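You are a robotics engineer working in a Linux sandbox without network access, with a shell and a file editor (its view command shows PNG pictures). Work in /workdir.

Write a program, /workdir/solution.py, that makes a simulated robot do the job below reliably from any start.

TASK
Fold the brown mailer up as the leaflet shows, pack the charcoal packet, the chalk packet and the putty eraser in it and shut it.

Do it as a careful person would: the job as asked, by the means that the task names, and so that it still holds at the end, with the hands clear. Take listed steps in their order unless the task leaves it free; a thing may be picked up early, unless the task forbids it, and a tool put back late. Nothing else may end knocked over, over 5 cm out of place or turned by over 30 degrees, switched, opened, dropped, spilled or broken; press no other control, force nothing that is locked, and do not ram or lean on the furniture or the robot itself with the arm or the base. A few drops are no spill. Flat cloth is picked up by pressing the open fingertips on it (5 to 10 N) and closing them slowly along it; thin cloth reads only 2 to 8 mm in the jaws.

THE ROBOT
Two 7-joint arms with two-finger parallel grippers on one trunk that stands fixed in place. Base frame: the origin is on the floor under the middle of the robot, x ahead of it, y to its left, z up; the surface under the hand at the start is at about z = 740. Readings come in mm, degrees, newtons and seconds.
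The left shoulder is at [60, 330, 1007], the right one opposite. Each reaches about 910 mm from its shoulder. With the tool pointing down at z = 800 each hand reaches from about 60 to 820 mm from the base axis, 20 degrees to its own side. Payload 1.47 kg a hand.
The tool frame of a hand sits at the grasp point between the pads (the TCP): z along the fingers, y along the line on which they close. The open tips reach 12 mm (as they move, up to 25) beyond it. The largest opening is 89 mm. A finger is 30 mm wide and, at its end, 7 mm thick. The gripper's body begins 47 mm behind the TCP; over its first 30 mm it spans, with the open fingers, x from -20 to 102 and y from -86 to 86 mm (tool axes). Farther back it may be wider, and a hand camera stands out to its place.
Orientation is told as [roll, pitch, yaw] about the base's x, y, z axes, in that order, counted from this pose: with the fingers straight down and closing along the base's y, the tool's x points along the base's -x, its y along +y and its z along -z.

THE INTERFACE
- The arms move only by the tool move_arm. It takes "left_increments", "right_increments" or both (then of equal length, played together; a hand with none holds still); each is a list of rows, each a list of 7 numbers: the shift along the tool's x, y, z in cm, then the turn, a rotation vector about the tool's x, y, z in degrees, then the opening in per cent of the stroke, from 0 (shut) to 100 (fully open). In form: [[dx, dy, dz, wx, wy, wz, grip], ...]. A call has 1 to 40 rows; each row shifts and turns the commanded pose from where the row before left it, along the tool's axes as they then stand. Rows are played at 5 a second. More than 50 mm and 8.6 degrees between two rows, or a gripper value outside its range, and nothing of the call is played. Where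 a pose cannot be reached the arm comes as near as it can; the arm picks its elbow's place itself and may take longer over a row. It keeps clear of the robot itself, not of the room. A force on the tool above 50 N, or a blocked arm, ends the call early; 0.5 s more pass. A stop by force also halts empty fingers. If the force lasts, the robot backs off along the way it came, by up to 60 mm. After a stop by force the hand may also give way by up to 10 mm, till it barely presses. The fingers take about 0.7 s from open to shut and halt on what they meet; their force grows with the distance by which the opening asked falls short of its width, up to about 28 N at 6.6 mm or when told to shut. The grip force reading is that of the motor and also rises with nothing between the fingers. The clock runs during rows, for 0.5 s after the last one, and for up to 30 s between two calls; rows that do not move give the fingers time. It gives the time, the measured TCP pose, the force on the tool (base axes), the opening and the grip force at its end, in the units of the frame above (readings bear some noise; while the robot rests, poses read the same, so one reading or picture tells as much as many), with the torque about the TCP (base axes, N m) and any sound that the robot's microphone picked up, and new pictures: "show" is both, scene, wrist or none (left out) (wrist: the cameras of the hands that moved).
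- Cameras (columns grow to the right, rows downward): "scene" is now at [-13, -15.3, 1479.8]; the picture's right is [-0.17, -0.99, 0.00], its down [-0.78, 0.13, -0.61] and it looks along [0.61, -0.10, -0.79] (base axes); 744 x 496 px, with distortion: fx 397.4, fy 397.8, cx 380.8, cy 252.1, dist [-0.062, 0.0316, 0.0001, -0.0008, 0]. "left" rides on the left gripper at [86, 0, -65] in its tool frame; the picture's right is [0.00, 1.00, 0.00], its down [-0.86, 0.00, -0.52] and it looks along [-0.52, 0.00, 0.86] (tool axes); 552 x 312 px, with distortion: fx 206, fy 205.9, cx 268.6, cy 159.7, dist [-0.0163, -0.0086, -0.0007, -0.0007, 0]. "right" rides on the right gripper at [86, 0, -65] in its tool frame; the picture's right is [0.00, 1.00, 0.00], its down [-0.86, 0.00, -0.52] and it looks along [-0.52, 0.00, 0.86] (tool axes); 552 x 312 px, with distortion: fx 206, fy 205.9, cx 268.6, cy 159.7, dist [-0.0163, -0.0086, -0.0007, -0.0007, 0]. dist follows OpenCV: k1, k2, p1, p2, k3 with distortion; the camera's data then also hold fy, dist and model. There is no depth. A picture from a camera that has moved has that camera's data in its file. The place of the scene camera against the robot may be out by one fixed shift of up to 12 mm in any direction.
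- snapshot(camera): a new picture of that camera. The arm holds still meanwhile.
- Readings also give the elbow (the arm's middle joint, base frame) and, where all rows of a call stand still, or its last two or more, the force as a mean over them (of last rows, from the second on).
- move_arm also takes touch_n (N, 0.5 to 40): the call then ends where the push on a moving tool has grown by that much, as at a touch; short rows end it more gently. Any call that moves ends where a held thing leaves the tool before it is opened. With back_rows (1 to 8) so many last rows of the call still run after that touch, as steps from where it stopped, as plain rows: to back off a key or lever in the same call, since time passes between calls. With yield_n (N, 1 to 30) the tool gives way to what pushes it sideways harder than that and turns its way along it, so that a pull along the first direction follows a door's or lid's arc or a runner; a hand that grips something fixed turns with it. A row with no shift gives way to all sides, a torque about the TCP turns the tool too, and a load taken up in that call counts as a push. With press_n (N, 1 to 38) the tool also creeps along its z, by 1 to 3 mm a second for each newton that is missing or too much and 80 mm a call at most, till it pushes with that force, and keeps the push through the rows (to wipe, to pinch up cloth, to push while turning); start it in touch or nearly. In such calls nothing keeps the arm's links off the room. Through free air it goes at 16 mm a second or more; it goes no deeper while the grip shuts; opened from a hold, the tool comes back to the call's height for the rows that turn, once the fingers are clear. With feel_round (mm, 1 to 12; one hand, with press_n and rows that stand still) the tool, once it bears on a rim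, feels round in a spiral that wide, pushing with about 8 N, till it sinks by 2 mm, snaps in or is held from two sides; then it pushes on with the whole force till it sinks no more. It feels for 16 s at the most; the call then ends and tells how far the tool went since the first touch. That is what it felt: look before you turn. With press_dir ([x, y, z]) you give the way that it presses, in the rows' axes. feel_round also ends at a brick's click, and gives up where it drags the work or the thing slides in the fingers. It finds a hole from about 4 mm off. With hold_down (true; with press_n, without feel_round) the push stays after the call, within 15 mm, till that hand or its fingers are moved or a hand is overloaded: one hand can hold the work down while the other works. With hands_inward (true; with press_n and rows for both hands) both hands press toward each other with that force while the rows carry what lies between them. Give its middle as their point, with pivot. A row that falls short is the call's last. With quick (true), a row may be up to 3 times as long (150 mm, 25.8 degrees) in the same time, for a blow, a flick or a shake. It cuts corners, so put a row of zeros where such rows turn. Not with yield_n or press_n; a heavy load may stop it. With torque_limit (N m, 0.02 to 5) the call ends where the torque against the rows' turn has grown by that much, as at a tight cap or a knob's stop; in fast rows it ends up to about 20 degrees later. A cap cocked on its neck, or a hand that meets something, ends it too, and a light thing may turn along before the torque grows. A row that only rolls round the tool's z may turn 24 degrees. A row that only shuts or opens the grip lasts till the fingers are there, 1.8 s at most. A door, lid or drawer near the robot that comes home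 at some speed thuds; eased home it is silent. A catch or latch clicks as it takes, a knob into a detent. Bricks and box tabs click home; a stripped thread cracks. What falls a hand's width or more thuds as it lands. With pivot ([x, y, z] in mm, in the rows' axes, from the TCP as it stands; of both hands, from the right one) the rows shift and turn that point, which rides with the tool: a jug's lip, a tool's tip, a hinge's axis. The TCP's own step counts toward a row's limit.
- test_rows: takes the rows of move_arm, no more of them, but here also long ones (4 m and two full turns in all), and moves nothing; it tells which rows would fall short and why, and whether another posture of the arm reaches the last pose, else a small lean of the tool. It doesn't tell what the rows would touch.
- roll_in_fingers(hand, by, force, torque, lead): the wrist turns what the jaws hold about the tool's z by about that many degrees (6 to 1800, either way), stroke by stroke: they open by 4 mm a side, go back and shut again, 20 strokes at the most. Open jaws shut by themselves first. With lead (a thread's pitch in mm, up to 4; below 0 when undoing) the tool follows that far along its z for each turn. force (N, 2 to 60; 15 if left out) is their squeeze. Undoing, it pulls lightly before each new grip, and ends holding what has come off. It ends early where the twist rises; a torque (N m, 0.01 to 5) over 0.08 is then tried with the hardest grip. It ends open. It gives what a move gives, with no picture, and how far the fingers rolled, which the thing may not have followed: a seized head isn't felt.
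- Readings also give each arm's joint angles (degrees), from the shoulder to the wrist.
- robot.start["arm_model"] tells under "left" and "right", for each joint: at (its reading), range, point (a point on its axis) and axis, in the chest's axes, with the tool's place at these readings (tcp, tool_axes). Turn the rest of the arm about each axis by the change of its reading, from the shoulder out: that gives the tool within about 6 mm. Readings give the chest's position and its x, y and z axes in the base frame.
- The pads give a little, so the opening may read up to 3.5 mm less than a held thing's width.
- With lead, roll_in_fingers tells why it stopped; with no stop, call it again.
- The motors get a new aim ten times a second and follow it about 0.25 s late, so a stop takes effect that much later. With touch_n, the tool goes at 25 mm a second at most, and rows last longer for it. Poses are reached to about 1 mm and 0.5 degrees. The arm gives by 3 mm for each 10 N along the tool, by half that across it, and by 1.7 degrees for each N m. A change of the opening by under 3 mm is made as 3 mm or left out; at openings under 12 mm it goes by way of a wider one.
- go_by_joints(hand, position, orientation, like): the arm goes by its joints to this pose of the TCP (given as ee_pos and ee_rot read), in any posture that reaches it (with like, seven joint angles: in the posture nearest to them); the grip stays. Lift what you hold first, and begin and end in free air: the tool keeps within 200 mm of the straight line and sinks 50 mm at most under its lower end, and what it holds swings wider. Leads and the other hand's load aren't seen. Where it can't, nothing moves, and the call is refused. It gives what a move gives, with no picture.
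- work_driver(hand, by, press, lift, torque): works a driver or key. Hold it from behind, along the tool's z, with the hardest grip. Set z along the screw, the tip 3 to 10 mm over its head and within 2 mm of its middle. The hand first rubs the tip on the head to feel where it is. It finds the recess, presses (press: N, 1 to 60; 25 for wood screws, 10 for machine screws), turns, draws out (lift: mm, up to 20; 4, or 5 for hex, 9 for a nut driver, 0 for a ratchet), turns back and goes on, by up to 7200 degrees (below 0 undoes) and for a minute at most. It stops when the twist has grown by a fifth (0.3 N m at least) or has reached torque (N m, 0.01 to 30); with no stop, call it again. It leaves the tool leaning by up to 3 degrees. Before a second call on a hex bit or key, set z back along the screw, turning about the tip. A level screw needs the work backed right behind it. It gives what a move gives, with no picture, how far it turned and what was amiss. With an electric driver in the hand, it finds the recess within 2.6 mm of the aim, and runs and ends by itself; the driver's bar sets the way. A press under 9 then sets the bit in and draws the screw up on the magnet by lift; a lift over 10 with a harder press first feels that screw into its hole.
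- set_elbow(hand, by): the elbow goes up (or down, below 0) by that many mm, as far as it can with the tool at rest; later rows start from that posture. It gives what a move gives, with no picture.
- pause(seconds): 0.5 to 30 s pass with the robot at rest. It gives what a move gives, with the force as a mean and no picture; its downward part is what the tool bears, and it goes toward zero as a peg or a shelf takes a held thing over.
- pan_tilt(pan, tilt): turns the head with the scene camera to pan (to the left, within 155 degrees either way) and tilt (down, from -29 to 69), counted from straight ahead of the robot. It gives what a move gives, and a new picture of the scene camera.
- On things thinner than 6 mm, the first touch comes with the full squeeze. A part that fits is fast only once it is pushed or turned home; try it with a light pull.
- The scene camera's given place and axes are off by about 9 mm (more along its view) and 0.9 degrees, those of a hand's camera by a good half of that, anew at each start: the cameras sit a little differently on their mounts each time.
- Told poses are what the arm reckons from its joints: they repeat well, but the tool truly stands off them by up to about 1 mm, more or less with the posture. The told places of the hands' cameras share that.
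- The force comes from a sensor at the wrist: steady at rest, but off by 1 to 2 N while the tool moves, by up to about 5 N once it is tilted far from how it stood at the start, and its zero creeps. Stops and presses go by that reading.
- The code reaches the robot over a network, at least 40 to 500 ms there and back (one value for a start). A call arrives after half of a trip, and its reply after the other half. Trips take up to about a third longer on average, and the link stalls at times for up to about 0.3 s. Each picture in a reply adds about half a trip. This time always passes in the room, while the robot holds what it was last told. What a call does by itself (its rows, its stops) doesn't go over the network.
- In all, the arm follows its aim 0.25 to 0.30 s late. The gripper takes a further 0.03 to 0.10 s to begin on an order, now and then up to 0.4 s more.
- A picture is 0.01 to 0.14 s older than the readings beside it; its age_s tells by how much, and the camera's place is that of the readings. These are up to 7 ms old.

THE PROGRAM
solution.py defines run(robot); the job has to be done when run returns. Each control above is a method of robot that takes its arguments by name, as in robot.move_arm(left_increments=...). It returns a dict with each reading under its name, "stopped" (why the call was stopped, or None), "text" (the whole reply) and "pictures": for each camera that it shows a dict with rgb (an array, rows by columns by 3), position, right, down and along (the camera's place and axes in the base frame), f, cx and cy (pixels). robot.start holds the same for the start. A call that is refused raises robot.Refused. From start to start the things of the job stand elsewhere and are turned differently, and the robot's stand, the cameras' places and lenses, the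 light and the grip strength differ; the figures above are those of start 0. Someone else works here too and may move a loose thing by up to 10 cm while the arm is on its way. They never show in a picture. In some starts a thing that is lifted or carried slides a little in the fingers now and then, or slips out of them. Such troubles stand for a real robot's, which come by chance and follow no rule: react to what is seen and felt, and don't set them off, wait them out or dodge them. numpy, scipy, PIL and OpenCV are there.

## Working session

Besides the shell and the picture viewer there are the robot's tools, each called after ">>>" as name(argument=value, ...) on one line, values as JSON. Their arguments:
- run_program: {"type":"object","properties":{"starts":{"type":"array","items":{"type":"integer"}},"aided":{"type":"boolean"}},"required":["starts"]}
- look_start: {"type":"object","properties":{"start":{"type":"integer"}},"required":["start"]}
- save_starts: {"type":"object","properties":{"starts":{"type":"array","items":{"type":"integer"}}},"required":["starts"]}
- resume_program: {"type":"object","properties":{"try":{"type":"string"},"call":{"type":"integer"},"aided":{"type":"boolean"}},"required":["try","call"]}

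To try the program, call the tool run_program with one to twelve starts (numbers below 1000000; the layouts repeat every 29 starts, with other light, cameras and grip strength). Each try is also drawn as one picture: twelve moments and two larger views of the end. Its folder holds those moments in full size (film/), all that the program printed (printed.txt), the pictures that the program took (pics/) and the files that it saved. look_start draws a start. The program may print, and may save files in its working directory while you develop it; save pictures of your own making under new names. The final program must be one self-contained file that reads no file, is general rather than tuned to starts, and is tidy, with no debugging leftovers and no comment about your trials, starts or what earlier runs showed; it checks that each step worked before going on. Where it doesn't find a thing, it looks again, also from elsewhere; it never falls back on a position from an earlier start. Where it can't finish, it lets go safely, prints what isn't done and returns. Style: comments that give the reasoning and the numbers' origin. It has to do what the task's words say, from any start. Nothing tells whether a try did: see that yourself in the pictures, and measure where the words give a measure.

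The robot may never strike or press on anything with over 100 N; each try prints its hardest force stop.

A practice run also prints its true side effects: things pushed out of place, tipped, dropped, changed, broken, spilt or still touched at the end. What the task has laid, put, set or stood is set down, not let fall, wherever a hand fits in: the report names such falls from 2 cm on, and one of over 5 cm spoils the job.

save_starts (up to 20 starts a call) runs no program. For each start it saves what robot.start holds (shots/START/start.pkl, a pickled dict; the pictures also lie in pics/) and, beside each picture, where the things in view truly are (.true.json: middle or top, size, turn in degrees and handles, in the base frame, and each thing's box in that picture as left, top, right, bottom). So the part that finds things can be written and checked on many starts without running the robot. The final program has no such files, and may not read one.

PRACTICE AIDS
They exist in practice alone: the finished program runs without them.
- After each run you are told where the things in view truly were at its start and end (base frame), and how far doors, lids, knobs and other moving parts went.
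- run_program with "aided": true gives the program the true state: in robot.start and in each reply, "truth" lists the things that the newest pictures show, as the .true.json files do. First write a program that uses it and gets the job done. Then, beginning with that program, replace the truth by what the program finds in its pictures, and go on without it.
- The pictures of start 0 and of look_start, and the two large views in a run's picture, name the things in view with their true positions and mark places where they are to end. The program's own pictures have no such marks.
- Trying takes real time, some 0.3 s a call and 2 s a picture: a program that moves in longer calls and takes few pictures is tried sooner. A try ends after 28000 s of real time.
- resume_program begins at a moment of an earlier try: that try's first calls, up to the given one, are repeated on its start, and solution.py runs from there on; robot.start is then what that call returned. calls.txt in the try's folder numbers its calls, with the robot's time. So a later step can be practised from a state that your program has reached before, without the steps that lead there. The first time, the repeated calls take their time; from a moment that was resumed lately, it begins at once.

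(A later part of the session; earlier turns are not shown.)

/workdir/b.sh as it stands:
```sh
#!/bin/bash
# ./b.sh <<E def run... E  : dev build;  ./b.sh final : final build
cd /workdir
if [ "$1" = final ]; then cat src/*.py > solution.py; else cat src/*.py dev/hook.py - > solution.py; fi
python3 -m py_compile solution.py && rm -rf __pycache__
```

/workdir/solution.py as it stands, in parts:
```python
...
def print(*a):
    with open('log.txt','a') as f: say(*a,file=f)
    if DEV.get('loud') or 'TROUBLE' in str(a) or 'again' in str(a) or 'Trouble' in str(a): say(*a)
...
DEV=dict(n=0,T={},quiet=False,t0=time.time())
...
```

```bash
cd /workdir && cut -c1-230 runs/109_start2225/log.txt | head -50; ls runs/109_start2225/film; head -5 runs/109_start2225/calls.txt
```

```text
[390] look n288 s0.33  | Rt90 Rfe89 Lo90 Lt93 Li87 Lbe90 Lfe90 d[0.4 1.1] -0.1
      MOVED [-48.8  -5.7] 6.2
[392] fit putty (0, 1, 5) err[-1.5  1.   0. ] -0.4 pitch0.0/0 [293.7 206.5  17. ]
[392] STRAIN r 8 cost < pick_up < carry_in < pack_good
   >396 move right hand out of reach, approached as far as the arm can: row 11 (row 11: the arm is stretched; short by 15.0 mm and 0.0 degrees)
[398] fit putty (0, 1, 2, 5) err[-1.7 -2.5 -3. ] 0.1 pitch0.0/0 [297.2 206.1  14. ]
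[401] fit putty (0, 1, 2, 5) err[-3.7 -2.6 -5.1] 0.1 pitch0.0/0 [297.1 204.1  11.9]
[404] fit putty (0, 1, 2, 5) err[-2.7 -3.6 -4. ] 0.2 pitch0.0/0 [298.2 205.   13. ]
[408] grip r 49 -> 51.4 8N
[412] look n341 s0.39  | B89 F89 Ro90 Rt90 Ri89 Rbe90 Rfe89 d[0.2 0.5] -0.5
[415] fit putty (0, 1, 2, 4) err[ 0.1  1.  -0.6] 0.4 pitch-0.6/0 [ -0.6 -19.1 102.4]
[421] fit putty (0, 1, 5) err[-5.5 -0.1  7. ] 13.2 pitch0.0/19 [ -0.1 -14.7  27. ]
== eraser done at call 423 t=714s real=1168s
[426] look n471 s0.36  | Ro90 Rt90 Ri89 Rfe89 Lo90 Lt93 Li87 d[-0.6  1. ] -0.2
[428] fit charc (0, 1, 5) err[0.7 0.9 0. ] -0.1 pitch0.0/0 [420.4  94.7  17. ]
[434] fit charc (0, 1, 2, 5) err[ 0.1 -1.9  7.4] -0.0 pitch0.0/0 [423.2  93.9  24.4]
[437] fit charc (0, 1, 2, 5) err[-0.5 -1.   4.3] 0.0 pitch0.0/0 [422.2  93.4  21.3]
[440] fit charc (0, 1, 2, 5) err[-1.3 -0.7  2.6] 0.2 pitch0.0/0 [421.9  92.6  19.6]
[444] grip r 39 -> 41.4 8N
[448] look n288 s0.33  | B89 F89 Ro90 Rt90 Ri89 Rbe90 Rfe89 d[0.6 1.1] -0.2
[451] fit charc (0, 1, 2, 4) err[-0.3 -0.3  2.7] 0.3 pitch1.6/7 [  0.2 -18.9 105.7]
[457] fit charc (0, 1, 5) err[  0.6 -10.6   9. ] 0.4 pitch0.0/20 [ 2.2 -9.1 43. ]
== charcoal done at call 459 t=757s real=1227s
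[466] look n323 s0.43  | B89 F89 L-2 Ro90 Rt90 Ri89 Rbe89 Rfe89 Lt93 d[ 0.5 -0.3] -0.2
[468] grip r 0 -> 9.6 28N
[474] grip l 0 -> 3.3 25N
[477] held r[ 89.  -15.4  56.6]F[-0.3  1.6  1.7] l[ 55.9  20.7 146.8]F[-1.3 -1.2  0.3] F89 T132 Ro90 Rt91 Ri90 Rfe90 Lo90 Lt92 Li87 Lw-7 d[-1.8  0.2] -0.1
[491] gauge T=80 60:0/-447/-280 45:-12/-961/-524 30:-829/-1511/-742 | B89 F89 T79 Ro90 Rt90 Ri90 Rfe90 Lo90 Lt92 d[0.  0.5] 0.4
== tuck done at call 492 t=830s real=1363s
[499] look n443 s0.40  | B89 F89 T79 Ro90 Rt90 Ri90 Rbe90 Lo90 Lt92 Li87 d[ 0.1 -0.1] 0.2
[501] grip r 0 -> 9.6 29N
[502] grip l 0 -> 0.0 23N
[508] held r[ 89.7 -15.5  56.1]F[1.  0.8 0.3] l[ 53.4  33.9 103. ]F[ 0.2 -1.1 -0.2] B89 F90 L-3 T79 Ro90 Rt90 Ri91 Rbe90 Lo90 Lt92 Li87 Lw158 d[-1.2  1.4] -0.6
[521] gauge Lw=94 74:-253/0/0 50:-496/0/0 25:-619/-1/0 | B89 F90 T79 Ro90 Rt89 Ri90 Rbe90 Lo90 Lt92 Li87 Lw94 d[0.4 0.4] -0.1
== lwing done at call 522 t=894s real=1481s
[529] look n521 s0.39  | B89 F90 T79 Ro90 Rt89 Ri90 Lo90 Lt92 Li87 Lw94 d[0.4 0.2] -0.0
[531] grip l 0 -> 9.6 28N
[532] grip r 0 -> 0.0 22N
[538] held r[ 54.7  34.9 103.4]F[ 0.9 -0.9 -0.1] l[ 90.5 -15.8  54.3]F[0.4 1.1 0.1] B89 F90 L-2 T78 Ro90 Rt89 Ri90 Rw158 Lo90 Lt93 Li88 Lw94 d[-0.5  1.9] 0.9
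   ~540 NEAR r [  35.    1.  -15.  136.   78.   41. -119.] go < withdraw < fold_wing
[551] gauge Rw=94 74:-89/0/-92 50:-408/0/-301 25:-657/0/-528 | B89 F90 T78 Ro90 Rt89 Ri90 Rw94 Lo90 Lt92 Li88 Lw94 d[0.5 0.1] 0.1
== rwing done at call 552 t=958s real=1605s
[559] look n620 s0.42  | B89 F90 T78 Ro90 Rt89 Ri90 Rw94 Lo90 Lt92 Li88 Lw94 d[-0.2 -0.1] 0.4
   ~560 NEAR l [-105.    4.  125.  124.   -4.   58.  116.] go < lower_lid < shut_lid
   ~561 NEAR l [-128.   17.  149.  158.  -64.   22.  172.] go < lower_lid < shut_lid
   >561 move stopped in row 31 (left hand): the held thing left the tool; the commanded pose is now the measured one
   ~562 NEAR l [-128.   17.  149.  158.  -64.   22.  172.] go < lower_lid < shut_lid
[572] gauge L=70 80:0/26/51 70:0/47/56 60:-14/-52/-109 | B91 F89 L70 T104 Ro90 Rt89 Ri90 Rw94 Lo90 Lt92 Li88 Lw89 d[0.  0.8] 0.2
[574] grip l 0 -> 0.0 20N
[580] look n489 s0.44  | B91 F89 L70 T104 Ro90 Rt89 Rw94 Lo90 Lt92 Lw89 d[-0.   1.3] 0.1
00_0s.png
01_76s.png
02_193s.png
03_400s.png
04_671s.png
05_700s.png
06_715s.png
07_752s.png
08_870s.png
09_956s.png
10_1003s.png
11_1040s.png
1 5.4 s go_by_joints
2 9.9 s go_by_joints
3 11.2 s pan_tilt
4 11.4 s snapshot
5 15.3 s go_by_joints
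```

View /workdir/runs/109_start2225/film.png

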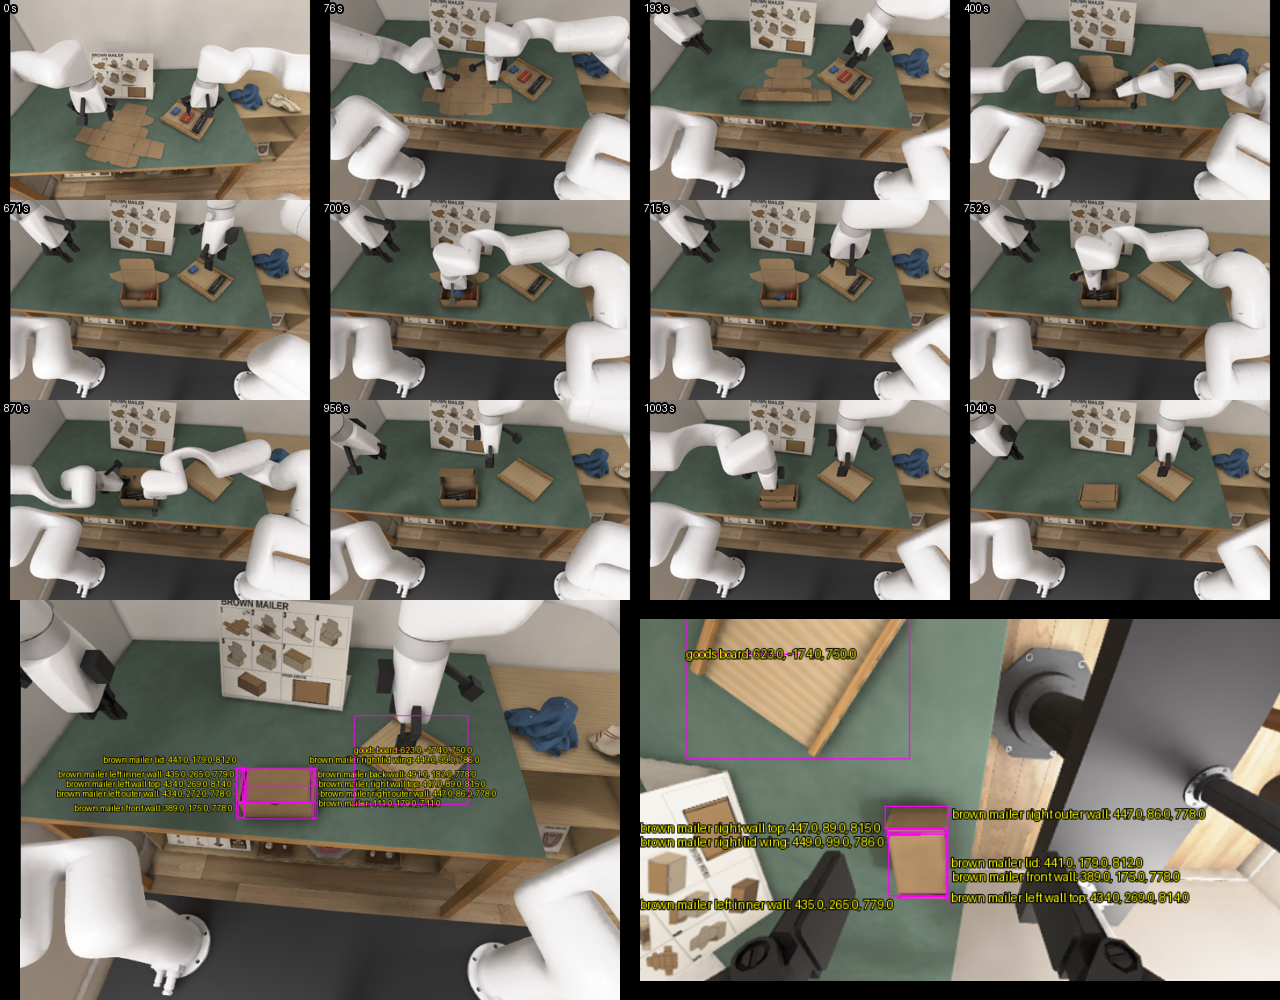

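```bash
cd /workdir && ./b.sh final && cp solution.py /tmp/final_110.py && rm -rf /tmp/src_110 && cp -r src /tmp/src_110 && grep -c "DEV\|pickle\|open(" solution.py; awk 'length>115' solution.py; python -m pyflakes solution.py 2>&1 | head; python -c "print([n%29 for n in [3037,3073,3089,3109,3134,3165,3199,3236,3273,3303,3324,3345]])"
```

```text
0
python3.13: No module named pyflakes
[21, 28, 15, 6, 2, 4, 9, 17, 25, 26, 18, 10]
```

>>> run_program(starts=[3037,3073,3089,3109,3134,3165,3199,3236,3273,3303,3324,3345])

```text
start 3037: the program ran to its end; ended at 997 s after 541 calls; force stops 0; side effects: none; picture: runs/110_start3037/film.png
truly, at the start (base frame, mm): brown mailer middle [482.0, 220.0, 741.0], turned -105.0 degrees; charcoal packet middle [572.0, -239.0, 757.0], turned 145.0 degrees; brown mailer inside top [485.0, 218.0, 743.0], turned -105.0 degrees; chalk packet middle [626.0, -171.0, 757.0], turned 142.0 degrees; putty eraser middle [676.0, -107.0, 757.0], turned 138.0 degrees; brown mailer right inner wall middle [426.0, 18.0, 741.0], turned to 0.0 degrees (shut 90.0, open 0.0); brown mailer right wall top middle [436.0, 56.0, 741.0], turned to 0.0 degrees (shut 90.0, open 0.0); goods board middle [623.0, -174.0, 750.0], turned 142.0 degrees; brown mailer right outer wall middle [447.0, 94.0, 741.0], turned to -0.0 degrees (shut 90.0, open 0.0); brown mailer right front ear middle [368.0, 134.0, 741.0], turned to -0.0 degrees (shut 90.0, open 0.0); brown mailer front wall middle [397.0, 243.0, 741.0], turned to -0.0 degrees (shut 90.0, open 0.0); brown mailer right back ear middle [535.0, 88.0, 741.0], turned to 0.0 degrees (shut 90.0, open 0.0); brown mailer back wall middle [567.0, 196.0, 741.0], turned to -0.0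 degrees (shut 90.0, open 0.0); brown mailer right lid wing middle [620.0, 68.0, 741.0], turned to 0.0 degrees (shut 90.0, open 0.0); brown mailer left front ear middle [428.0, 351.0, 741.0], turned to -0.0 degrees (shut 90.0, open 0.0); brown mailer left outer wall middle [516.0, 345.0, 741.0], turned to -0.0 degrees (shut 90.0, open 0.0)
truly, at the end (base frame, mm): brown mailer right wall top middle [450.0, 86.0, 815.0], turned to 90.1 degrees (shut 90.0, open 0.0); brown mailer left wall top middle [428.0, 265.0, 814.0], turned to 92.0 degrees (shut 90.0, open 0.0); brown mailer right outer wall middle [450.0, 83.0, 778.0], turned to 89.6 degrees (shut 90.0, open 0.0); brown mailer left outer wall middle [428.0, 269.0, 778.0], turned to 89.6 degrees (shut 90.0, open 0.0); brown mailer left inner wall middle [429.0, 261.0, 779.0], turned to 87.5 degrees (shut 90.0, open 0.0); brown mailer lid middle [439.0, 176.0, 812.0], turned to 91.5 degrees (shut 90.0, open 0.0); brown mailer front wall middle [387.0, 169.0, 778.0], turned to 89.3 degrees (shut 90.0, open 0.0); goods board middle [623.0, -174.0, 750.0], turned 142.0 degrees; brown mailer back wall middle [489.0, 182.0, 778.0], turned to 91.0 degrees (shut 90.0, open 0.0)
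truly, parts that move: brown mailer right inner wall turns from 90 (shut) to 0 (open) degrees: 0 at the start, 0 to 108.9 on the way, 89.3 at the end; brown mailer right wall top turns from 90 (shut) to 0 (open) degrees: 0 at the start, -0.3 to 98.9 on the way, 90.1 at the end; brown mailer right outer wall turns from 90 (shut) to 0 (open) degrees: -0 at the start, -0 to 90.3 on the way, 89.6 at the end; brown mailer right front ear turns from 90 (shut) to 0 (open) degrees: -0 at the start, -0 to 147.2 on the way, 89.5 at the end; brown mailer front wall turns from 90 (shut) to 0 (open) degrees: -0 at the start, -0 to 133.7 on the way, 89.3 at the end; brown mailer right back ear turns from 90 (shut) to 0 (open) degrees: 0 at the start, -3.9 to 139.3 on the way, 89.4 at the end; brown mailer back wall turns from 90 (shut) to 0 (open) degrees: -0 at the start, -0 to 91.1 on the way, 91 at the end; brown mailer right lid wing turns from 90 (shut) to 0 (open) degrees: 0 at the start, 0 to 159.8 on the way, 95.3 at the end
The mailer is folded, packed and shut.

start 3073: the program ran to its end; ended at 1087 s after 541 calls; force stops 0; side effects: none; picture: runs/110_start3073/film.png
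truly, at the start (base frame, mm): brown mailer middle [435.0, 245.0, 741.0], turned -113.0 degrees; charcoal packet middle [540.0, -260.0, 757.0], turned 116.0 degrees; brown mailer inside top [439.0, 243.0, 743.0], turned -113.0 degrees; chalk packet middle [619.0, -226.0, 757.0], turned 113.0 degrees; putty eraser middle [695.0, -195.0, 757.0], turned 109.0 degrees; brown mailer right outer wall middle [385.0, 125.0, 741.0], turned to -0.0 degrees (shut 90.0, open 0.0); brown mailer right back ear middle [471.0, 107.0, 741.0], turned to 0.0 degrees (shut 90.0, open 0.0); brown mailer back wall middle [516.0, 210.0, 741.0], turned to -0.0 degrees (shut 90.0, open 0.0); brown mailer right wall top middle [369.0, 88.0, 741.0], turned to 0.0 degrees (shut 90.0, open 0.0); brown mailer right front ear middle [312.0, 174.0, 741.0], turned to -0.0 degrees (shut 90.0, open 0.0); brown mailer right inner wall middle [354.0, 52.0, 741.0], turned to 0.0 degrees (shut 90.0, open 0.0); brown mailer front wall middle [354.0, 279.0, 741.0], turned to -0.0 degrees (shut 90.0, open 0.0); brown mailer right lid wing middle [553.0, 77.0, 741.0], turned to 0.0 degrees (shut 90.0, open 0.0); brown mailer lid middle [596.0, 177.0, 741.0], turned to -0.0 degrees (shut 90.0, open 0.0); brown mailer left back ear middle [559.0, 315.0, 741.0], turned to 0.0 degrees (shut 90.0, open 0.0); goods board middle [615.0, -228.0, 750.0], turned 113.0 degrees
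truly, at the end (base frame, mm): brown mailer right wall top middle [442.0, 38.0, 815.0], turned to 87.7 degrees (shut 90.0, open 0.0); brown mailer left wall top middle [447.0, 218.0, 814.0], turned to 90.6 degrees (shut 90.0, open 0.0); brown mailer right outer wall middle [442.0, 35.0, 778.0], turned to 89.6 degrees (shut 90.0, open 0.0); brown mailer right lid wing middle [445.0, 49.0, 786.0], turned to 95.7 degrees (shut 90.0, open 0.0); brown mailer left outer wall middle [447.0, 222.0, 778.0], turned to 89.6 degrees (shut 90.0, open 0.0); brown mailer left inner wall middle [447.0, 214.0, 779.0], turned to 88.8 degrees (shut 90.0, open 0.0); brown mailer lid middle [445.0, 128.0, 812.0], turned to 91.5 degrees (shut 90.0, open 0.0); brown mailer front wall middle [393.0, 129.0, 778.0], turned to 89.3 degrees (shut 90.0, open 0.0); goods board middle [615.0, -228.0, 750.0], turned 113.0 degrees; brown mailer back wall middle [495.0, 127.0, 778.0], turned to 91.0 degrees (shut 90.0, open 0.0)
truly, parts that move: brown mailer right outer wall turns from 90 (shut) to 0 (open) degrees: -0 at the start, -0 to 90.3 on the way, 89.6 at the end; brown mailer right back ear turns from 90 (shut) to 0 (open) degrees: 0 at the start, -3.7 to 136.3 on the way, 89.5 at the end; brown mailer back wall turns from 90 (shut) to 0 (open) degrees: -0 at the start, -0 to 91.1 on the way, 91 at the end; brown mailer right wall top turns from 90 (shut) to 0 (open) degrees: 0 at the start, -0.3 to 98.2 on the way, 87.7 at the end; brown mailer right front ear turns from 90 (shut) to 0 (open) degrees: -0 at the start, -0.1 to 148.4 on the way, 89.5 at the end; brown mailer right inner wall turns from 90 (shut) to 0 (open) degrees: 0 at the start, 0 to 108.9 on the way, 91.7 at the end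; brown mailer front wall turns from 90 (shut) to 0 (open) degrees: -0 at the start, -0 to 134.2 on the way, 89.3 at the end; brown mailer right lid wing turns from 90 (shut) to 0 (open) degrees: 0 at the start, 0 to 160.3 on the way, 95.7 at the end
The charcoal packet: it has moved. Trying again.
The mailer is folded, packed and shut.

start 3089: the program ran to its end; ended at 224 s after 134 calls; force stops 0; side effects: none; picture: runs/110_start3089/film.png
truly, at the start (base frame, mm): brown mailer middle [439.0, 296.0, 741.0], turned -55.0 degrees; charcoal packet middle [581.0, -252.0, 757.0], turned -157.0 degrees; brown mailer inside top [442.0, 299.0, 743.0], turned -55.0 degrees; chalk packet middle [552.0, -171.0, 757.0], turned -161.0 degrees; putty eraser middle [525.0, -94.0, 757.0], turned -164.0 degrees; goods board middle [553.0, -175.0, 750.0], turned -161.0 degrees; brown mailer front wall middle [367.0, 246.0, 741.0], turned to 0.0 degrees (shut 90.0, open 0.0); brown mailer left front ear middle [303.0, 338.0, 741.0], turned to -0.0 degrees (shut 90.0, open 0.0); brown mailer right inner wall middle [560.0, 126.0, 741.0], turned to 0.0 degrees (shut 90.0, open 0.0); brown mailer right front ear middle [434.0, 154.0, 741.0], turned to -0.0 degrees (shut 90.0, open 0.0); brown mailer left outer wall middle [364.0, 402.0, 741.0], turned to -0.0 degrees (shut 90.0, open 0.0); brown mailer right outer wall middle [514.0, 191.0, 741.0], turned to -0.0 degrees (shut 90.0, open 0.0); brown mailer back wall middle [511.0, 348.0, 741.0], turned to -0.0 degrees (shut 90.0, open 0.0); brown mailer right wall top middle [537.0, 158.0, 741.0], turned to 0.0 degrees (shut 90.0, open 0.0); brown mailer left wall top middle [340.0, 435.0, 741.0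], turned to 0.0 degrees (shut 90.0, open 0.0); brown mailer left back ear middle [444.0, 438.0, 741.0], turned to 0.0 degrees (shut 90.0, open 0.0)
truly, at the end (base frame, mm): brown mailer middle [433.0, 206.0, 742.0], turned -94.0 degrees; charcoal packet middle [581.0, -252.0, 757.0], turned -157.0 degrees; brown mailer inside top [437.0, 205.0, 743.0], turned -94.0 degrees; chalk packet middle [552.0, -171.0, 757.0], turned -161.0 degrees; putty eraser middle [525.0, -94.0, 757.0], turned -164.0 degrees; brown mailer right inner wall middle [416.0, -2.0, 742.0], turned to -0.0 degrees (shut 90.0, open 0.0); brown mailer left inner wall middle [449.0, 414.0, 742.0], turned to 0.0 degrees (shut 90.0, open 0.0); brown mailer right wall top middle [419.0, 36.0, 742.0], turned to 0.1 degrees (shut 90.0, open 0.0); brown mailer left wall top middle [446.0, 375.0, 742.0], turned to 0.1 degrees (shut 90.0, open 0.0); brown mailer left front ear middle [357.0, 325.0, 754.0], turned to 0.0 degrees (shut 90.0, open 0.0); brown mailer right front ear middle [340.0, 100.0, 754.0], turned to 0.0 degrees (shut 90.0, open 0.0); brown mailer right outer wall middle [423.0, 76.0, 742.0], turned to 0.0 degrees (shut 90.0, open 0.0); brown mailer left outer wall middle [443.0, 335.0, 742.0], turned to 0.0 degrees (shut 90.0, open 0.0); brown mailer right back ear middle [510.0, 87.0, 742.0], turned to 0.1 degrees (shut 90.0, open 0.0); goods board middle [553.0, -175.0, 750.0], turned -161.0 degrees; brown mailer left back ear middle [528.0, 311.0, 742.0], turned to 0.1 degrees (shut 90.0, open 0.0)
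truly, parts that move: brown mailer front wall turns from 90 (shut) to 0 (open) degrees: 0 at the start, 0 to 45.6 on the way, 20.5 at the end; brown mailer left front ear turns from 90 (shut) to 0 (open) degrees: -0 at the start, -0 to -0 on the way, 0 at the end; brown mailer right inner wall turns from 90 (shut) to 0 (open) degrees: 0 at the start, 0 to 0 on the way, -0 at the end; brown mailer right front ear turns from 90 (shut) to 0 (open) degrees: -0 at the start, -0 to -0 on the way, 0 at the end; brown mailer left outer wall turns from 90 (shut) to 0 (open) degrees: -0 at the start, -0 to 1.7 on the way, 0 at the end; brown mailer right outer wall turns from 90 (shut) to 0 (open) degrees: -0 at the start, -0 to 1.7 on the way, 0 at the end; brown mailer back wall turns from 90 (shut) to 0 (open) degrees: -0 at the start, -0 to 8.8 on the way, -0 at the end; brown mailer right wall top turns from 90 (shut) to 0 (open) degrees: 0 at the start, 0 to 0.1 on the way, 0.1 at the end
Trouble with the front wall: a pose was out of reach.
Trouble with the front wall: a pose was out of reach.
Trouble with the front wall: a pose was out of reach.
Not done: the front wall, the back wall, making room, the left ears, the right end, the left end, packing the chalk packet, packing the putty eraser, packing the charcoal packet, the tuck, the left wing, the right wing, shutting the lid.

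start 3109: the program ran to its end; ended at 1073 s after 530 calls; force stops 0; side effects: none; picture: runs/110_start3109/film.png
truly, at the start (base frame, mm): brown mailer middle [393.0, 208.0, 741.0], turned -116.0 degrees; charcoal packet middle [521.0, -223.0, 757.0], turned -178.0 degrees; brown mailer inside top [396.0, 206.0, 743.0], turned -116.0 degrees; chalk packet middle [523.0, -137.0, 757.0], turned 178.0 degrees; putty eraser middle [525.0, -55.0, 757.0], turned 175.0 degrees; goods board middle [523.0, -141.0, 750.0], turned 179.0 degrees; brown mailer back wall middle [472.0, 168.0, 741.0], turned to -0.0 degrees (shut 90.0, open 0.0); brown mailer right back ear middle [420.0, 68.0, 741.0], turned to 0.0 degrees (shut 90.0, open 0.0); brown mailer front wall middle [314.0, 247.0, 741.0], turned to -0.0 degrees (shut 90.0, open 0.0); brown mailer left back ear middle [520.0, 270.0, 741.0], turned to 0.0 degrees (shut 90.0, open 0.0); brown mailer right outer wall middle [335.0, 91.0, 741.0], turned to -0.0 degrees (shut 90.0, open 0.0); brown mailer right lid wing middle [500.0, 33.0, 741.0], turned to 0.0 degrees (shut 90.0, open 0.0); brown mailer left outer wall middle [450.0, 324.0, 741.0], turned to -0.0 degrees (shut 90.0, open 0.0); brown mailer lid middle [549.0, 130.0, 741.0], turned to -0.0 degrees (shut 90.0, open 0.0); brown mailer right front ear middle [265.0, 145.0, 741.0], turned to -0.0 degrees (shut 90.0, open 0.0); brown mailer left front ear middle [365.0, 347.0, 741.0], turned to -0.0 degrees (shut 90.0, open 0.0)
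truly, at the end (base frame, mm): brown mailer right wall top middle [427.0, 157.0, 815.0], turned to 88.3 degrees (shut 90.0, open 0.0); brown mailer left wall top middle [431.0, 338.0, 814.0], turned to 92.2 degrees (shut 90.0, open 0.0); brown mailer right outer wall middle [427.0, 154.0, 778.0], turned to 89.6 degrees (shut 90.0, open 0.0); brown mailer right lid wing middle [430.0, 169.0, 786.0], turned to 96.7 degrees (shut 90.0, open 0.0); brown mailer left outer wall middle [432.0, 341.0, 778.0], turned to 89.6 degrees (shut 90.0, open 0.0); brown mailer left inner wall middle [431.0, 334.0, 779.0], turned to 87.2 degrees (shut 90.0, open 0.0); brown mailer lid middle [430.0, 248.0, 812.0], turned to 91.5 degrees (shut 90.0, open 0.0); goods board middle [523.0, -141.0, 750.0], turned 179.0 degrees; brown mailer front wall middle [377.0, 249.0, 778.0], turned to 89.3 degrees (shut 90.0, open 0.0); brown mailer back wall middle [480.0, 246.0, 778.0], turned to 91.0 degrees (shut 90.0, open 0.0)
truly, parts that move: brown mailer back wall turns from 90 (shut) to 0 (open) degrees: -0 at the start, -0 to 91.1 on the way, 91 at the end; brown mailer right back ear turns from 90 (shut) to 0 (open) degrees: 0 at the start, -4.3 to 141.2 on the way, 89.5 at the end; brown mailer front wall turns from 90 (shut) to 0 (open) degrees: -0 at the start, -0 to 134.2 on the way, 89.3 at the end; brown mailer left back ear turns from 90 (shut) to 0 (open) degrees: 0 at the start, -1.2 to 139.9 on the way, 89.5 at the end; brown mailer right outer wall turns from 90 (shut) to 0 (open) degrees: -0 at the start, -0 to 90.3 on the way, 89.6 at the end; brown mailer right lid wing turns from 90 (shut) to 0 (open) degrees: 0 at the start, 0 to 163.1 on the way, 96.7 at the end; brown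 mailer left outer wall turns from 90 (shut) to 0 (open) degrees: -0 at the start, -0 to 90.3 on the way, 89.6 at the end; brown mailer lid turns from 90 (shut) to 0 (open) degrees: -0 at the start, -2.6 to 91.5 on the way, 91.5 at the end
The mailer is folded, packed and shut.

start 3134: the program ran to its end; ended at 1086 s after 520 calls; force stops 0; side effects: none; picture: runs/110_start3134/film.png
truly, at the start (base frame, mm): brown mailer middle [452.0, 164.0, 741.0], turned -75.0 degrees; charcoal packet middle [397.0, -237.0, 757.0], turned 77.0 degrees; brown mailer inside top [456.0, 165.0, 743.0], turned -75.0 degrees; chalk packet middle [479.0, -262.0, 757.0], turned 73.0 degrees; putty eraser middle [558.0, -285.0, 757.0], turned 70.0 degrees; brown mailer right outer wall middle [485.0, 38.0, 741.0], turned to -0.0 degrees (shut 90.0, open 0.0); brown mailer right front ear middle [397.0, 33.0, 741.0], turned to -0.0 degrees (shut 90.0, open 0.0); brown mailer front wall middle [367.0, 142.0, 741.0], turned to -0.0 degrees (shut 90.0, open 0.0); brown mailer right wall top middle [495.0, 0.0, 741.0], turned to 0.0 degrees (shut 90.0, open 0.0); brown mailer right back ear middle [565.0, 77.0, 741.0], turned to 0.0 degrees (shut 90.0, open 0.0); brown mailer back wall middle [538.0, 187.0, 741.0], turned to -0.0 degrees (shut 90.0, open 0.0); brown mailer right inner wall middle [505.0, -38.0, 741.0], turned to 0.0 degrees (shut 90.0, open 0.0); brown mailer left front ear middle [340.0, 251.0, 741.0], turned to -0.0 degrees (shut 90.0, open 0.0); goods board middle [475.0, -261.0, 750.0], turned 73.0 degrees; brown mailer left outer wall middle [419.0, 290.0, 741.0], turned to -0.0 degrees (shut 90.0, open 0.0); brown mailer right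 lid wing middle [648.0, 103.0, 741.0], turned to 0.0 degrees (shut 90.0, open 0.0)
truly, at the end (base frame, mm): brown mailer middle [432.0, 127.0, 741.0], turned -90.0 degrees; brown mailer right wall top middle [433.0, 37.0, 815.0], turned to 88.2 degrees (shut 90.0, open 0.0); brown mailer left wall top middle [431.0, 217.0, 814.0], turned to 92.7 degrees (shut 90.0, open 0.0); brown mailer right outer wall middle [433.0, 33.0, 778.0], turned to 89.6 degrees (shut 90.0, open 0.0); brown mailer left outer wall middle [431.0, 221.0, 778.0], turned to 89.6 degrees (shut 90.0, open 0.0); brown mailer left inner wall middle [432.0, 213.0, 779.0], turned to 86.8 degrees (shut 90.0, open 0.0); goods board middle [475.0, -261.0, 750.0], turned 73.0 degrees; brown mailer lid middle [432.0, 127.0, 813.0], turned to 91.2 degrees (shut 90.0, open 0.0); brown mailer front wall middle [380.0, 127.0, 778.0], turned to 89.3 degrees (shut 90.0, open 0.0); brown mailer back wall middle [483.0, 127.0, 778.0], turned to 91.0 degrees (shut 90.0, open 0.0)
truly, parts that move: brown mailer right outer wall turns from 90 (shut) to 0 (open) degrees: -0 at the start, -0 to 90.3 on the way, 89.6 at the end; brown mailer right front ear turns from 90 (shut) to 0 (open) degrees: -0 at the start, -0 to 147.7 on the way, 89.5 at the end; brown mailer front wall turns from 90 (shut) to 0 (open) degrees: -0 at the start, -0 to 133.2 on the way, 89.3 at the end; brown mailer right wall top turns from 90 (shut) to 0 (open) degrees: 0 at the start, -0.3 to 99.3 on the way, 88.2 at the end; brown mailer right back ear turns from 90 (shut) to 0 (open) degrees: 0 at the start, -3.7 to 141.5 on the way, 89.5 at the end; brown mailer back wall turns from 90 (shut) to 0 (open) degrees: -0 at the start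, -0 to 91.1 on the way, 91 at the end; brown mailer right inner wall turns from 90 (shut) to 0 (open) degrees: 0 at the start, 0 to 109.6 on the way, 91.3 at the end; brown mailer left front ear turns from 90 (shut) to 0 (open) degrees: -0 at the start, -0 to 140.1 on the way, 89.5 at the end
The mailer is folded, packed and shut.

start 3165: the program ran to its end; ended at 1021 s after 534 calls; force stops 0; side effects: none; picture: runs/110_start3165/film.png
truly, at the start (base frame, mm): brown mailer middle [362.0, 104.0, 741.0], turned -87.0 degrees; charcoal packet middle [517.0, -375.0, 757.0], turned -154.0 degrees; brown mailer inside top [366.0, 104.0, 743.0], turned -87.0 degrees; chalk packet middle [484.0, -296.0, 757.0], turned -158.0 degrees; putty eraser middle [453.0, -220.0, 757.0], turned -161.0 degrees; brown mailer back wall middle [450.0, 109.0, 741.0], turned to -0.0 degrees (shut 90.0, open 0.0); brown mailer right back ear middle [455.0, -4.0, 741.0], turned to 0.0 degrees (shut 90.0, open 0.0); brown mailer lid middle [536.0, 114.0, 741.0], turned to -0.0 degrees (shut 90.0, open 0.0); brown mailer right lid wing middle [541.0, 5.0, 741.0], turned to 0.0 degrees (shut 90.0, open 0.0); brown mailer right outer wall middle [369.0, -26.0, 741.0], turned to -0.0 degrees (shut 90.0, open 0.0); brown mailer right wall top middle [372.0, -66.0, 741.0], turned to 0.0 degrees (shut 90.0, open 0.0); brown mailer left back ear middle [441.0, 221.0, 741.0], turned to 0.0 degrees (shut 90.0, open 0.0); brown mailer tuck flap middle [618.0, 119.0, 741.0], turned to -0.0 degrees (shut 90.0, open 0.0); brown mailer left lid wing middle [528.0, 223.0, 741.0], turned to 0.0 degrees (shut 90.0, open 0.0); brown mailer right inner wall middle [374.0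, -105.0, 741.0], turned to 0.0 degrees (shut 90.0, open 0.0); brown mailer front wall middle [274.0, 98.0, 741.0], turned to -0.0 degrees (shut 90.0, open 0.0)
truly, at the end (base frame, mm): brown mailer middle [415.0, 106.0, 741.0], turned -89.0 degrees; brown mailer right wall top middle [416.0, 16.0, 815.0], turned to 88.0 degrees (shut 90.0, open 0.0); brown mailer left wall top middle [413.0, 196.0, 814.0], turned to 92.9 degrees (shut 90.0, open 0.0); brown mailer right outer wall middle [416.0, 13.0, 778.0], turned to 89.6 degrees (shut 90.0, open 0.0); brown mailer left outer wall middle [413.0, 200.0, 778.0], turned to 89.6 degrees (shut 90.0, open 0.0); brown mailer left inner wall middle [413.0, 193.0, 779.0], turned to 86.5 degrees (shut 90.0, open 0.0); brown mailer lid middle [415.0, 106.0, 812.0], turned to 91.5 degrees (shut 90.0, open 0.0); goods board middle [486.0, -300.0, 750.0], turned -157.0 degrees; brown mailer front wall middle [363.0, 105.0, 778.0], turned to 89.3 degrees (shut 90.0, open 0.0); brown mailer back wall middle [465.0, 107.0, 778.0], turned to 91.0 degrees (shut 90.0, open 0.0)
truly, parts that move: brown mailer back wall turns from 90 (shut) to 0 (open) degrees: -0 at the start, -0 to 91.1 on the way, 91 at the end; brown mailer right back ear turns from 90 (shut) to 0 (open) degrees: 0 at the start, -1.1 to 144.6 on the way, 89.5 at the end; brown mailer lid turns from 90 (shut) to 0 (open) degrees: -0 at the start, -2.9 to 91.5 on the way, 91.5 at the end; brown mailer right lid wing turns from 90 (shut) to 0 (open) degrees: 0 at the start, 0 to 161.7 on the way, 96.4 at the end; brown mailer right outer wall turns from 90 (shut) to 0 (open) degrees: -0 at the start, -0 to 90.3 on the way, 89.6 at the end; brown mailer right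 wall top turns from 90 (shut) to 0 (open) degrees: 0 at the start, -0.3 to 99.3 on the way, 88 at the end; brown mailer left back ear turns from 90 (shut) to 0 (open) degrees: 0 at the start, -0.6 to 137.5 on the way, 89.5 at the end; brown mailer tuck flap turns from 90 (shut) to 0 (open) degrees: -0 at the start, -0 to 131.9 on the way, 88.1 at the end
The mailer is folded, packed and shut.

start 3199: the program ran to its end; ended at 1089 s after 519 calls; force stops 0; side effects: none; picture: runs/110_start3199/film.png
truly, at the start (base frame, mm): brown mailer middle [319.0, 148.0, 741.0], turned -80.0 degrees; charcoal packet middle [408.0, -246.0, 757.0], turned 84.0 degrees; brown mailer inside top [323.0, 148.0, 743.0], turned -80.0 degrees; chalk packet middle [493.0, -260.0, 757.0], turned 80.0 degrees; putty eraser middle [574.0, -274.0, 757.0], turned 77.0 degrees; brown mailer lid middle [491.0, 179.0, 741.0], turned to -0.0 degrees (shut 90.0, open 0.0); brown mailer back wall middle [406.0, 164.0, 741.0], turned to -0.0 degrees (shut 90.0, open 0.0); brown mailer right lid wing middle [510.0, 72.0, 741.0], turned to 0.0 degrees (shut 90.0, open 0.0); brown mailer tuck flap middle [572.0, 194.0, 741.0], turned to -0.0 degrees (shut 90.0, open 0.0); brown mailer left lid wing middle [471.0, 286.0, 741.0], turned to 0.0 degrees (shut 90.0, open 0.0); brown mailer right back ear middle [425.0, 52.0, 741.0], turned to 0.0 degrees (shut 90.0, open 0.0); brown mailer left back ear middle [384.0, 274.0, 741.0], turned to 0.0 degrees (shut 90.0, open 0.0); goods board middle [489.0, -260.0, 750.0], turned 80.0 degrees; brown mailer right outer wall middle [343.0, 20.0, 741.0], turned to -0.0 degrees (shut 90.0, open 0.0); brown mailer left outer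 wall middle [296.0, 276.0, 741.0], turned to -0.0 degrees (shut 90.0, open 0.0); mailer leaflet middle [759.0, 175.0, 873.0], turned -86.0 degrees
truly, at the end (base frame, mm): brown mailer right wall top middle [422.0, 40.0, 815.0], turned to 88.5 degrees (shut 90.0, open 0.0); brown mailer left wall top middle [408.0, 220.0, 814.0], turned to 91.4 degrees (shut 90.0, open 0.0); brown mailer right outer wall middle [422.0, 36.0, 778.0], turned to 89.6 degrees (shut 90.0, open 0.0); brown mailer left outer wall middle [408.0, 223.0, 778.0], turned to 89.6 degrees (shut 90.0, open 0.0); brown mailer left inner wall middle [409.0, 216.0, 779.0], turned to 88.0 degrees (shut 90.0, open 0.0); goods board middle [489.0, -260.0, 750.0], turned 80.0 degrees; brown mailer lid middle [415.0, 130.0, 812.0], turned to 91.5 degrees (shut 90.0, open 0.0); brown mailer front wall middle [363.0, 126.0, 778.0], turned to 89.3 degrees (shut 90.0, open 0.0); brown mailer back wall middle [466.0, 133.0, 778.0], turned to 91.0 degrees (shut 90.0, open 0.0)
truly, parts that move: brown mailer lid turns from 90 (shut) to 0 (open) degrees: -0 at the start, -2.6 to 91.5 on the way, 91.5 at the end; brown mailer back wall turns from 90 (shut) to 0 (open) degrees: -0 at the start, -0 to 91.1 on the way, 91 at the end; brown mailer right lid wing turns from 90 (shut) to 0 (open) degrees: 0 at the start, 0 to 157.8 on the way, 94.2 at the end; brown mailer tuck flap turns from 90 (shut) to 0 (open) degrees: -0 at the start, -5.6 to 130.7 on the way, 88.1 at the end; brown mailer left lid wing turns from 90 (shut) to 0 (open) degrees: 0 at the start, -6.8 to 157.4 on the way, 93.7 at the end; brown mailer right back ear turns from 90 (shut) to 0 (open) degrees: 0 at the start, -4.3 to 142.4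 on the way, 89.5 at the end; brown mailer left back ear turns from 90 (shut) to 0 (open) degrees: 0 at the start, -1.2 to 134.6 on the way, 89.4 at the end; brown mailer right outer wall turns from 90 (shut) to 0 (open) degrees: -0 at the start, -0 to 90.3 on the way, 89.6 at the end
The mailer is folded, packed and shut.

start 3236: the program ran to its end; ended at 1038 s after 531 calls; force stops 0; side effects: none; picture: runs/110_start3236/film.png
truly, at the start (base frame, mm): brown mailer middle [324.0, 181.0, 741.0], turned -110.0 degrees; charcoal packet middle [397.0, -120.0, 757.0], turned 45.0 degrees; brown mailer inside top [328.0, 180.0, 743.0], turned -110.0 degrees; chalk packet middle [455.0, -184.0, 757.0], turned 42.0 degrees; putty eraser middle [509.0, -245.0, 757.0], turned 39.0 degrees; brown mailer back wall middle [407.0, 151.0, 741.0], turned to -0.0 degrees (shut 90.0, open 0.0); brown mailer lid middle [488.0, 121.0, 741.0], turned to -0.0 degrees (shut 90.0, open 0.0); brown mailer left back ear middle [445.0, 257.0, 741.0], turned to 0.0 degrees (shut 90.0, open 0.0); goods board middle [452.0, -181.0, 750.0], turned 42.0 degrees; brown mailer left lid wing middle [525.0, 223.0, 741.0], turned to 0.0 degrees (shut 90.0, open 0.0); brown mailer right back ear middle [366.0, 46.0, 741.0], turned to 0.0 degrees (shut 90.0, open 0.0); brown mailer right lid wing middle [449.0, 19.0, 741.0], turned to 0.0 degrees (shut 90.0, open 0.0); brown mailer tuck flap middle [565.0, 92.0, 741.0], turned to -0.0 degrees (shut 90.0, open 0.0); brown mailer left outer wall middle [369.0, 303.0, 741.0], turned to -0.0 degrees (shut 90.0, open 0.0); brown mailer right outer wall middle [279.0, 59.0, 741.0], turned to -0.0 degrees (shut 90.0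, open 0.0); brown mailer left wall top middle [383.0, 341.0, 741.0], turned to 0.0 degrees (shut 90.0, open 0.0)
truly, at the end (base frame, mm): brown mailer right wall top middle [424.0, 146.0, 815.0], turned to 87.9 degrees (shut 90.0, open 0.0); brown mailer left wall top middle [410.0, 326.0, 814.0], turned to 92.6 degrees (shut 90.0, open 0.0); brown mailer right outer wall middle [425.0, 142.0, 778.0], turned to 89.6 degrees (shut 90.0, open 0.0); brown mailer right lid wing middle [426.0, 156.0, 786.0], turned to 94.3 degrees (shut 90.0, open 0.0); brown mailer left outer wall middle [410.0, 329.0, 778.0], turned to 89.6 degrees (shut 90.0, open 0.0); brown mailer left inner wall middle [411.0, 322.0, 779.0], turned to 86.8 degrees (shut 90.0, open 0.0); brown mailer lid middle [418.0, 236.0, 813.0], turned to 91.2 degrees (shut 90.0, open 0.0); goods board middle [452.0, -182.0, 750.0], turned 42.0 degrees; brown mailer front wall middle [366.0, 232.0, 778.0], turned to 89.3 degrees (shut 90.0, open 0.0)
truly, parts that move: brown mailer back wall turns from 90 (shut) to 0 (open) degrees: -0 at the start, -0 to 91.1 on the way, 91 at the end; brown mailer lid turns from 90 (shut) to 0 (open) degrees: -0 at the start, -2.7 to 91.5 on the way, 91.2 at the end; brown mailer left back ear turns from 90 (shut) to 0 (open) degrees: 0 at the start, -1.3 to 137.3 on the way, 89.5 at the end; brown mailer left lid wing turns from 90 (shut) to 0 (open) degrees: 0 at the start, -6.4 to 161.3 on the way, 96.2 at the end; brown mailer right back ear turns from 90 (shut) to 0 (open) degrees: 0 at the start, -3.7 to 137 on the way, 89.4 at the end; brown mailer right lid wing turns from 90 (shut) to 0 (open) degrees: 0 at the start, 0 to 158 on the way, 94.3 at the end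; brown mailer tuck flap turns from 90 (shut) to 0 (open) degrees: -0 at the start, -0 to 131.6 on the way, 88.5 at the end; brown mailer left outer wall turns from 90 (shut) to 0 (open) degrees: -0 at the start, -0 to 90.3 on the way, 89.6 at the end
The mailer is folded, packed and shut.

start 3273: the program ran to its end; ended at 1061 s after 544 calls; force stops 0; side effects: none; picture: runs/110_start3273/film.png
truly, at the start (base frame, mm): brown mailer middle [437.0, 282.0, 741.0], turned -56.0 degrees; charcoal packet middle [633.0, -225.0, 757.0], turned -134.0 degrees; brown mailer inside top [440.0, 284.0, 743.0], turned -56.0 degrees; chalk packet middle [575.0, -161.0, 757.0], turned -138.0 degrees; putty eraser middle [520.0, -100.0, 757.0], turned -141.0 degrees; brown mailer front wall middle [364.0, 233.0, 741.0], turned to -0.0 degrees (shut 90.0, open 0.0); goods board middle [578.0, -164.0, 750.0], turned -138.0 degrees; brown mailer right front ear middle [427.0, 140.0, 741.0], turned to -0.0 degrees (shut 90.0, open 0.0); brown mailer right outer wall middle [509.0, 173.0, 741.0], turned to -0.0 degrees (shut 90.0, open 0.0); brown mailer left front ear middle [302.0, 328.0, 741.0], turned to -0.0 degrees (shut 90.0, open 0.0); brown mailer back wall middle [510.0, 330.0, 741.0], turned to -0.0 degrees (shut 90.0, open 0.0); brown mailer right wall top middle [531.0, 140.0, 741.0], turned to 0.0 degrees (shut 90.0, open 0.0); brown mailer left outer wall middle [365.0, 390.0, 741.0], turned to -0.0 degrees (shut 90.0, open 0.0); brown mailer right back ear middle [571.0, 236.0, 741.0], turned to 0.0 degrees (shut 90.0, open 0.0); brown mailer right inner wall middle [552.0, 108.0, 741.0], turned to 0.0 degrees (shut 90.0, open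 0.0); brown mailer left back ear middle [446.0, 423.0, 741.0], turned to 0.0 degrees (shut 90.0, open 0.0)
truly, at the end (base frame, mm): brown mailer right wall top middle [431.0, 114.0, 815.0], turned to 87.4 degrees (shut 90.0, open 0.0); brown mailer left wall top middle [438.0, 295.0, 814.0], turned to 92.3 degrees (shut 90.0, open 0.0); brown mailer right outer wall middle [431.0, 111.0, 778.0], turned to 89.6 degrees (shut 90.0, open 0.0); brown mailer right lid wing middle [434.0, 126.0, 786.0], turned to 97.1 degrees (shut 90.0, open 0.0); brown mailer left outer wall middle [438.0, 298.0, 778.0], turned to 89.6 degrees (shut 90.0, open 0.0); brown mailer left inner wall middle [438.0, 291.0, 779.0], turned to 87.1 degrees (shut 90.0, open 0.0); brown mailer lid middle [435.0, 204.0, 812.0], turned to 91.5 degrees (shut 90.0, open 0.0); goods board middle [578.0, -164.0, 750.0], turned -138.0 degrees; brown mailer front wall middle [383.0, 206.0, 778.0], turned to 89.3 degrees (shut 90.0, open 0.0); brown mailer back wall middle [485.0, 203.0, 778.0], turned to 91.0 degrees (shut 90.0, open 0.0)
truly, parts that move: brown mailer front wall turns from 90 (shut) to 0 (open) degrees: -0 at the start, -0 to 134.5 on the way, 89.3 at the end; brown mailer right front ear turns from 90 (shut) to 0 (open) degrees: -0 at the start, -0.8 to 150.9 on the way, 89.5 at the end; brown mailer right outer wall turns from 90 (shut) to 0 (open) degrees: -0 at the start, -0 to 90.3 on the way, 89.6 at the end; brown mailer left front ear turns from 90 (shut) to 0 (open) degrees: -0 at the start, -0.8 to 140.1 on the way, 89.5 at the end; brown mailer back wall turns from 90 (shut) to 0 (open) degrees: -0 at the start, -0 to 91.1 on the way, 91 at the end; brown mailer right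 wall top turns from 90 (shut) to 0 (open) degrees: 0 at the start, -0.3 to 98.5 on the way, 87.4 at the end; brown mailer left outer wall turns from 90 (shut) to 0 (open) degrees: -0 at the start, -0 to 90.2 on the way, 89.6 at the end; brown mailer right back ear turns from 90 (shut) to 0 (open) degrees: 0 at the start, -1.1 to 141.5 on the way, 89.5 at the end
The mailer is folded, packed and shut.

start 3303: the program ran to its end; ended at 985 s after 531 calls; force stops 0; side effects: none; picture: runs/110_start3303/film.png
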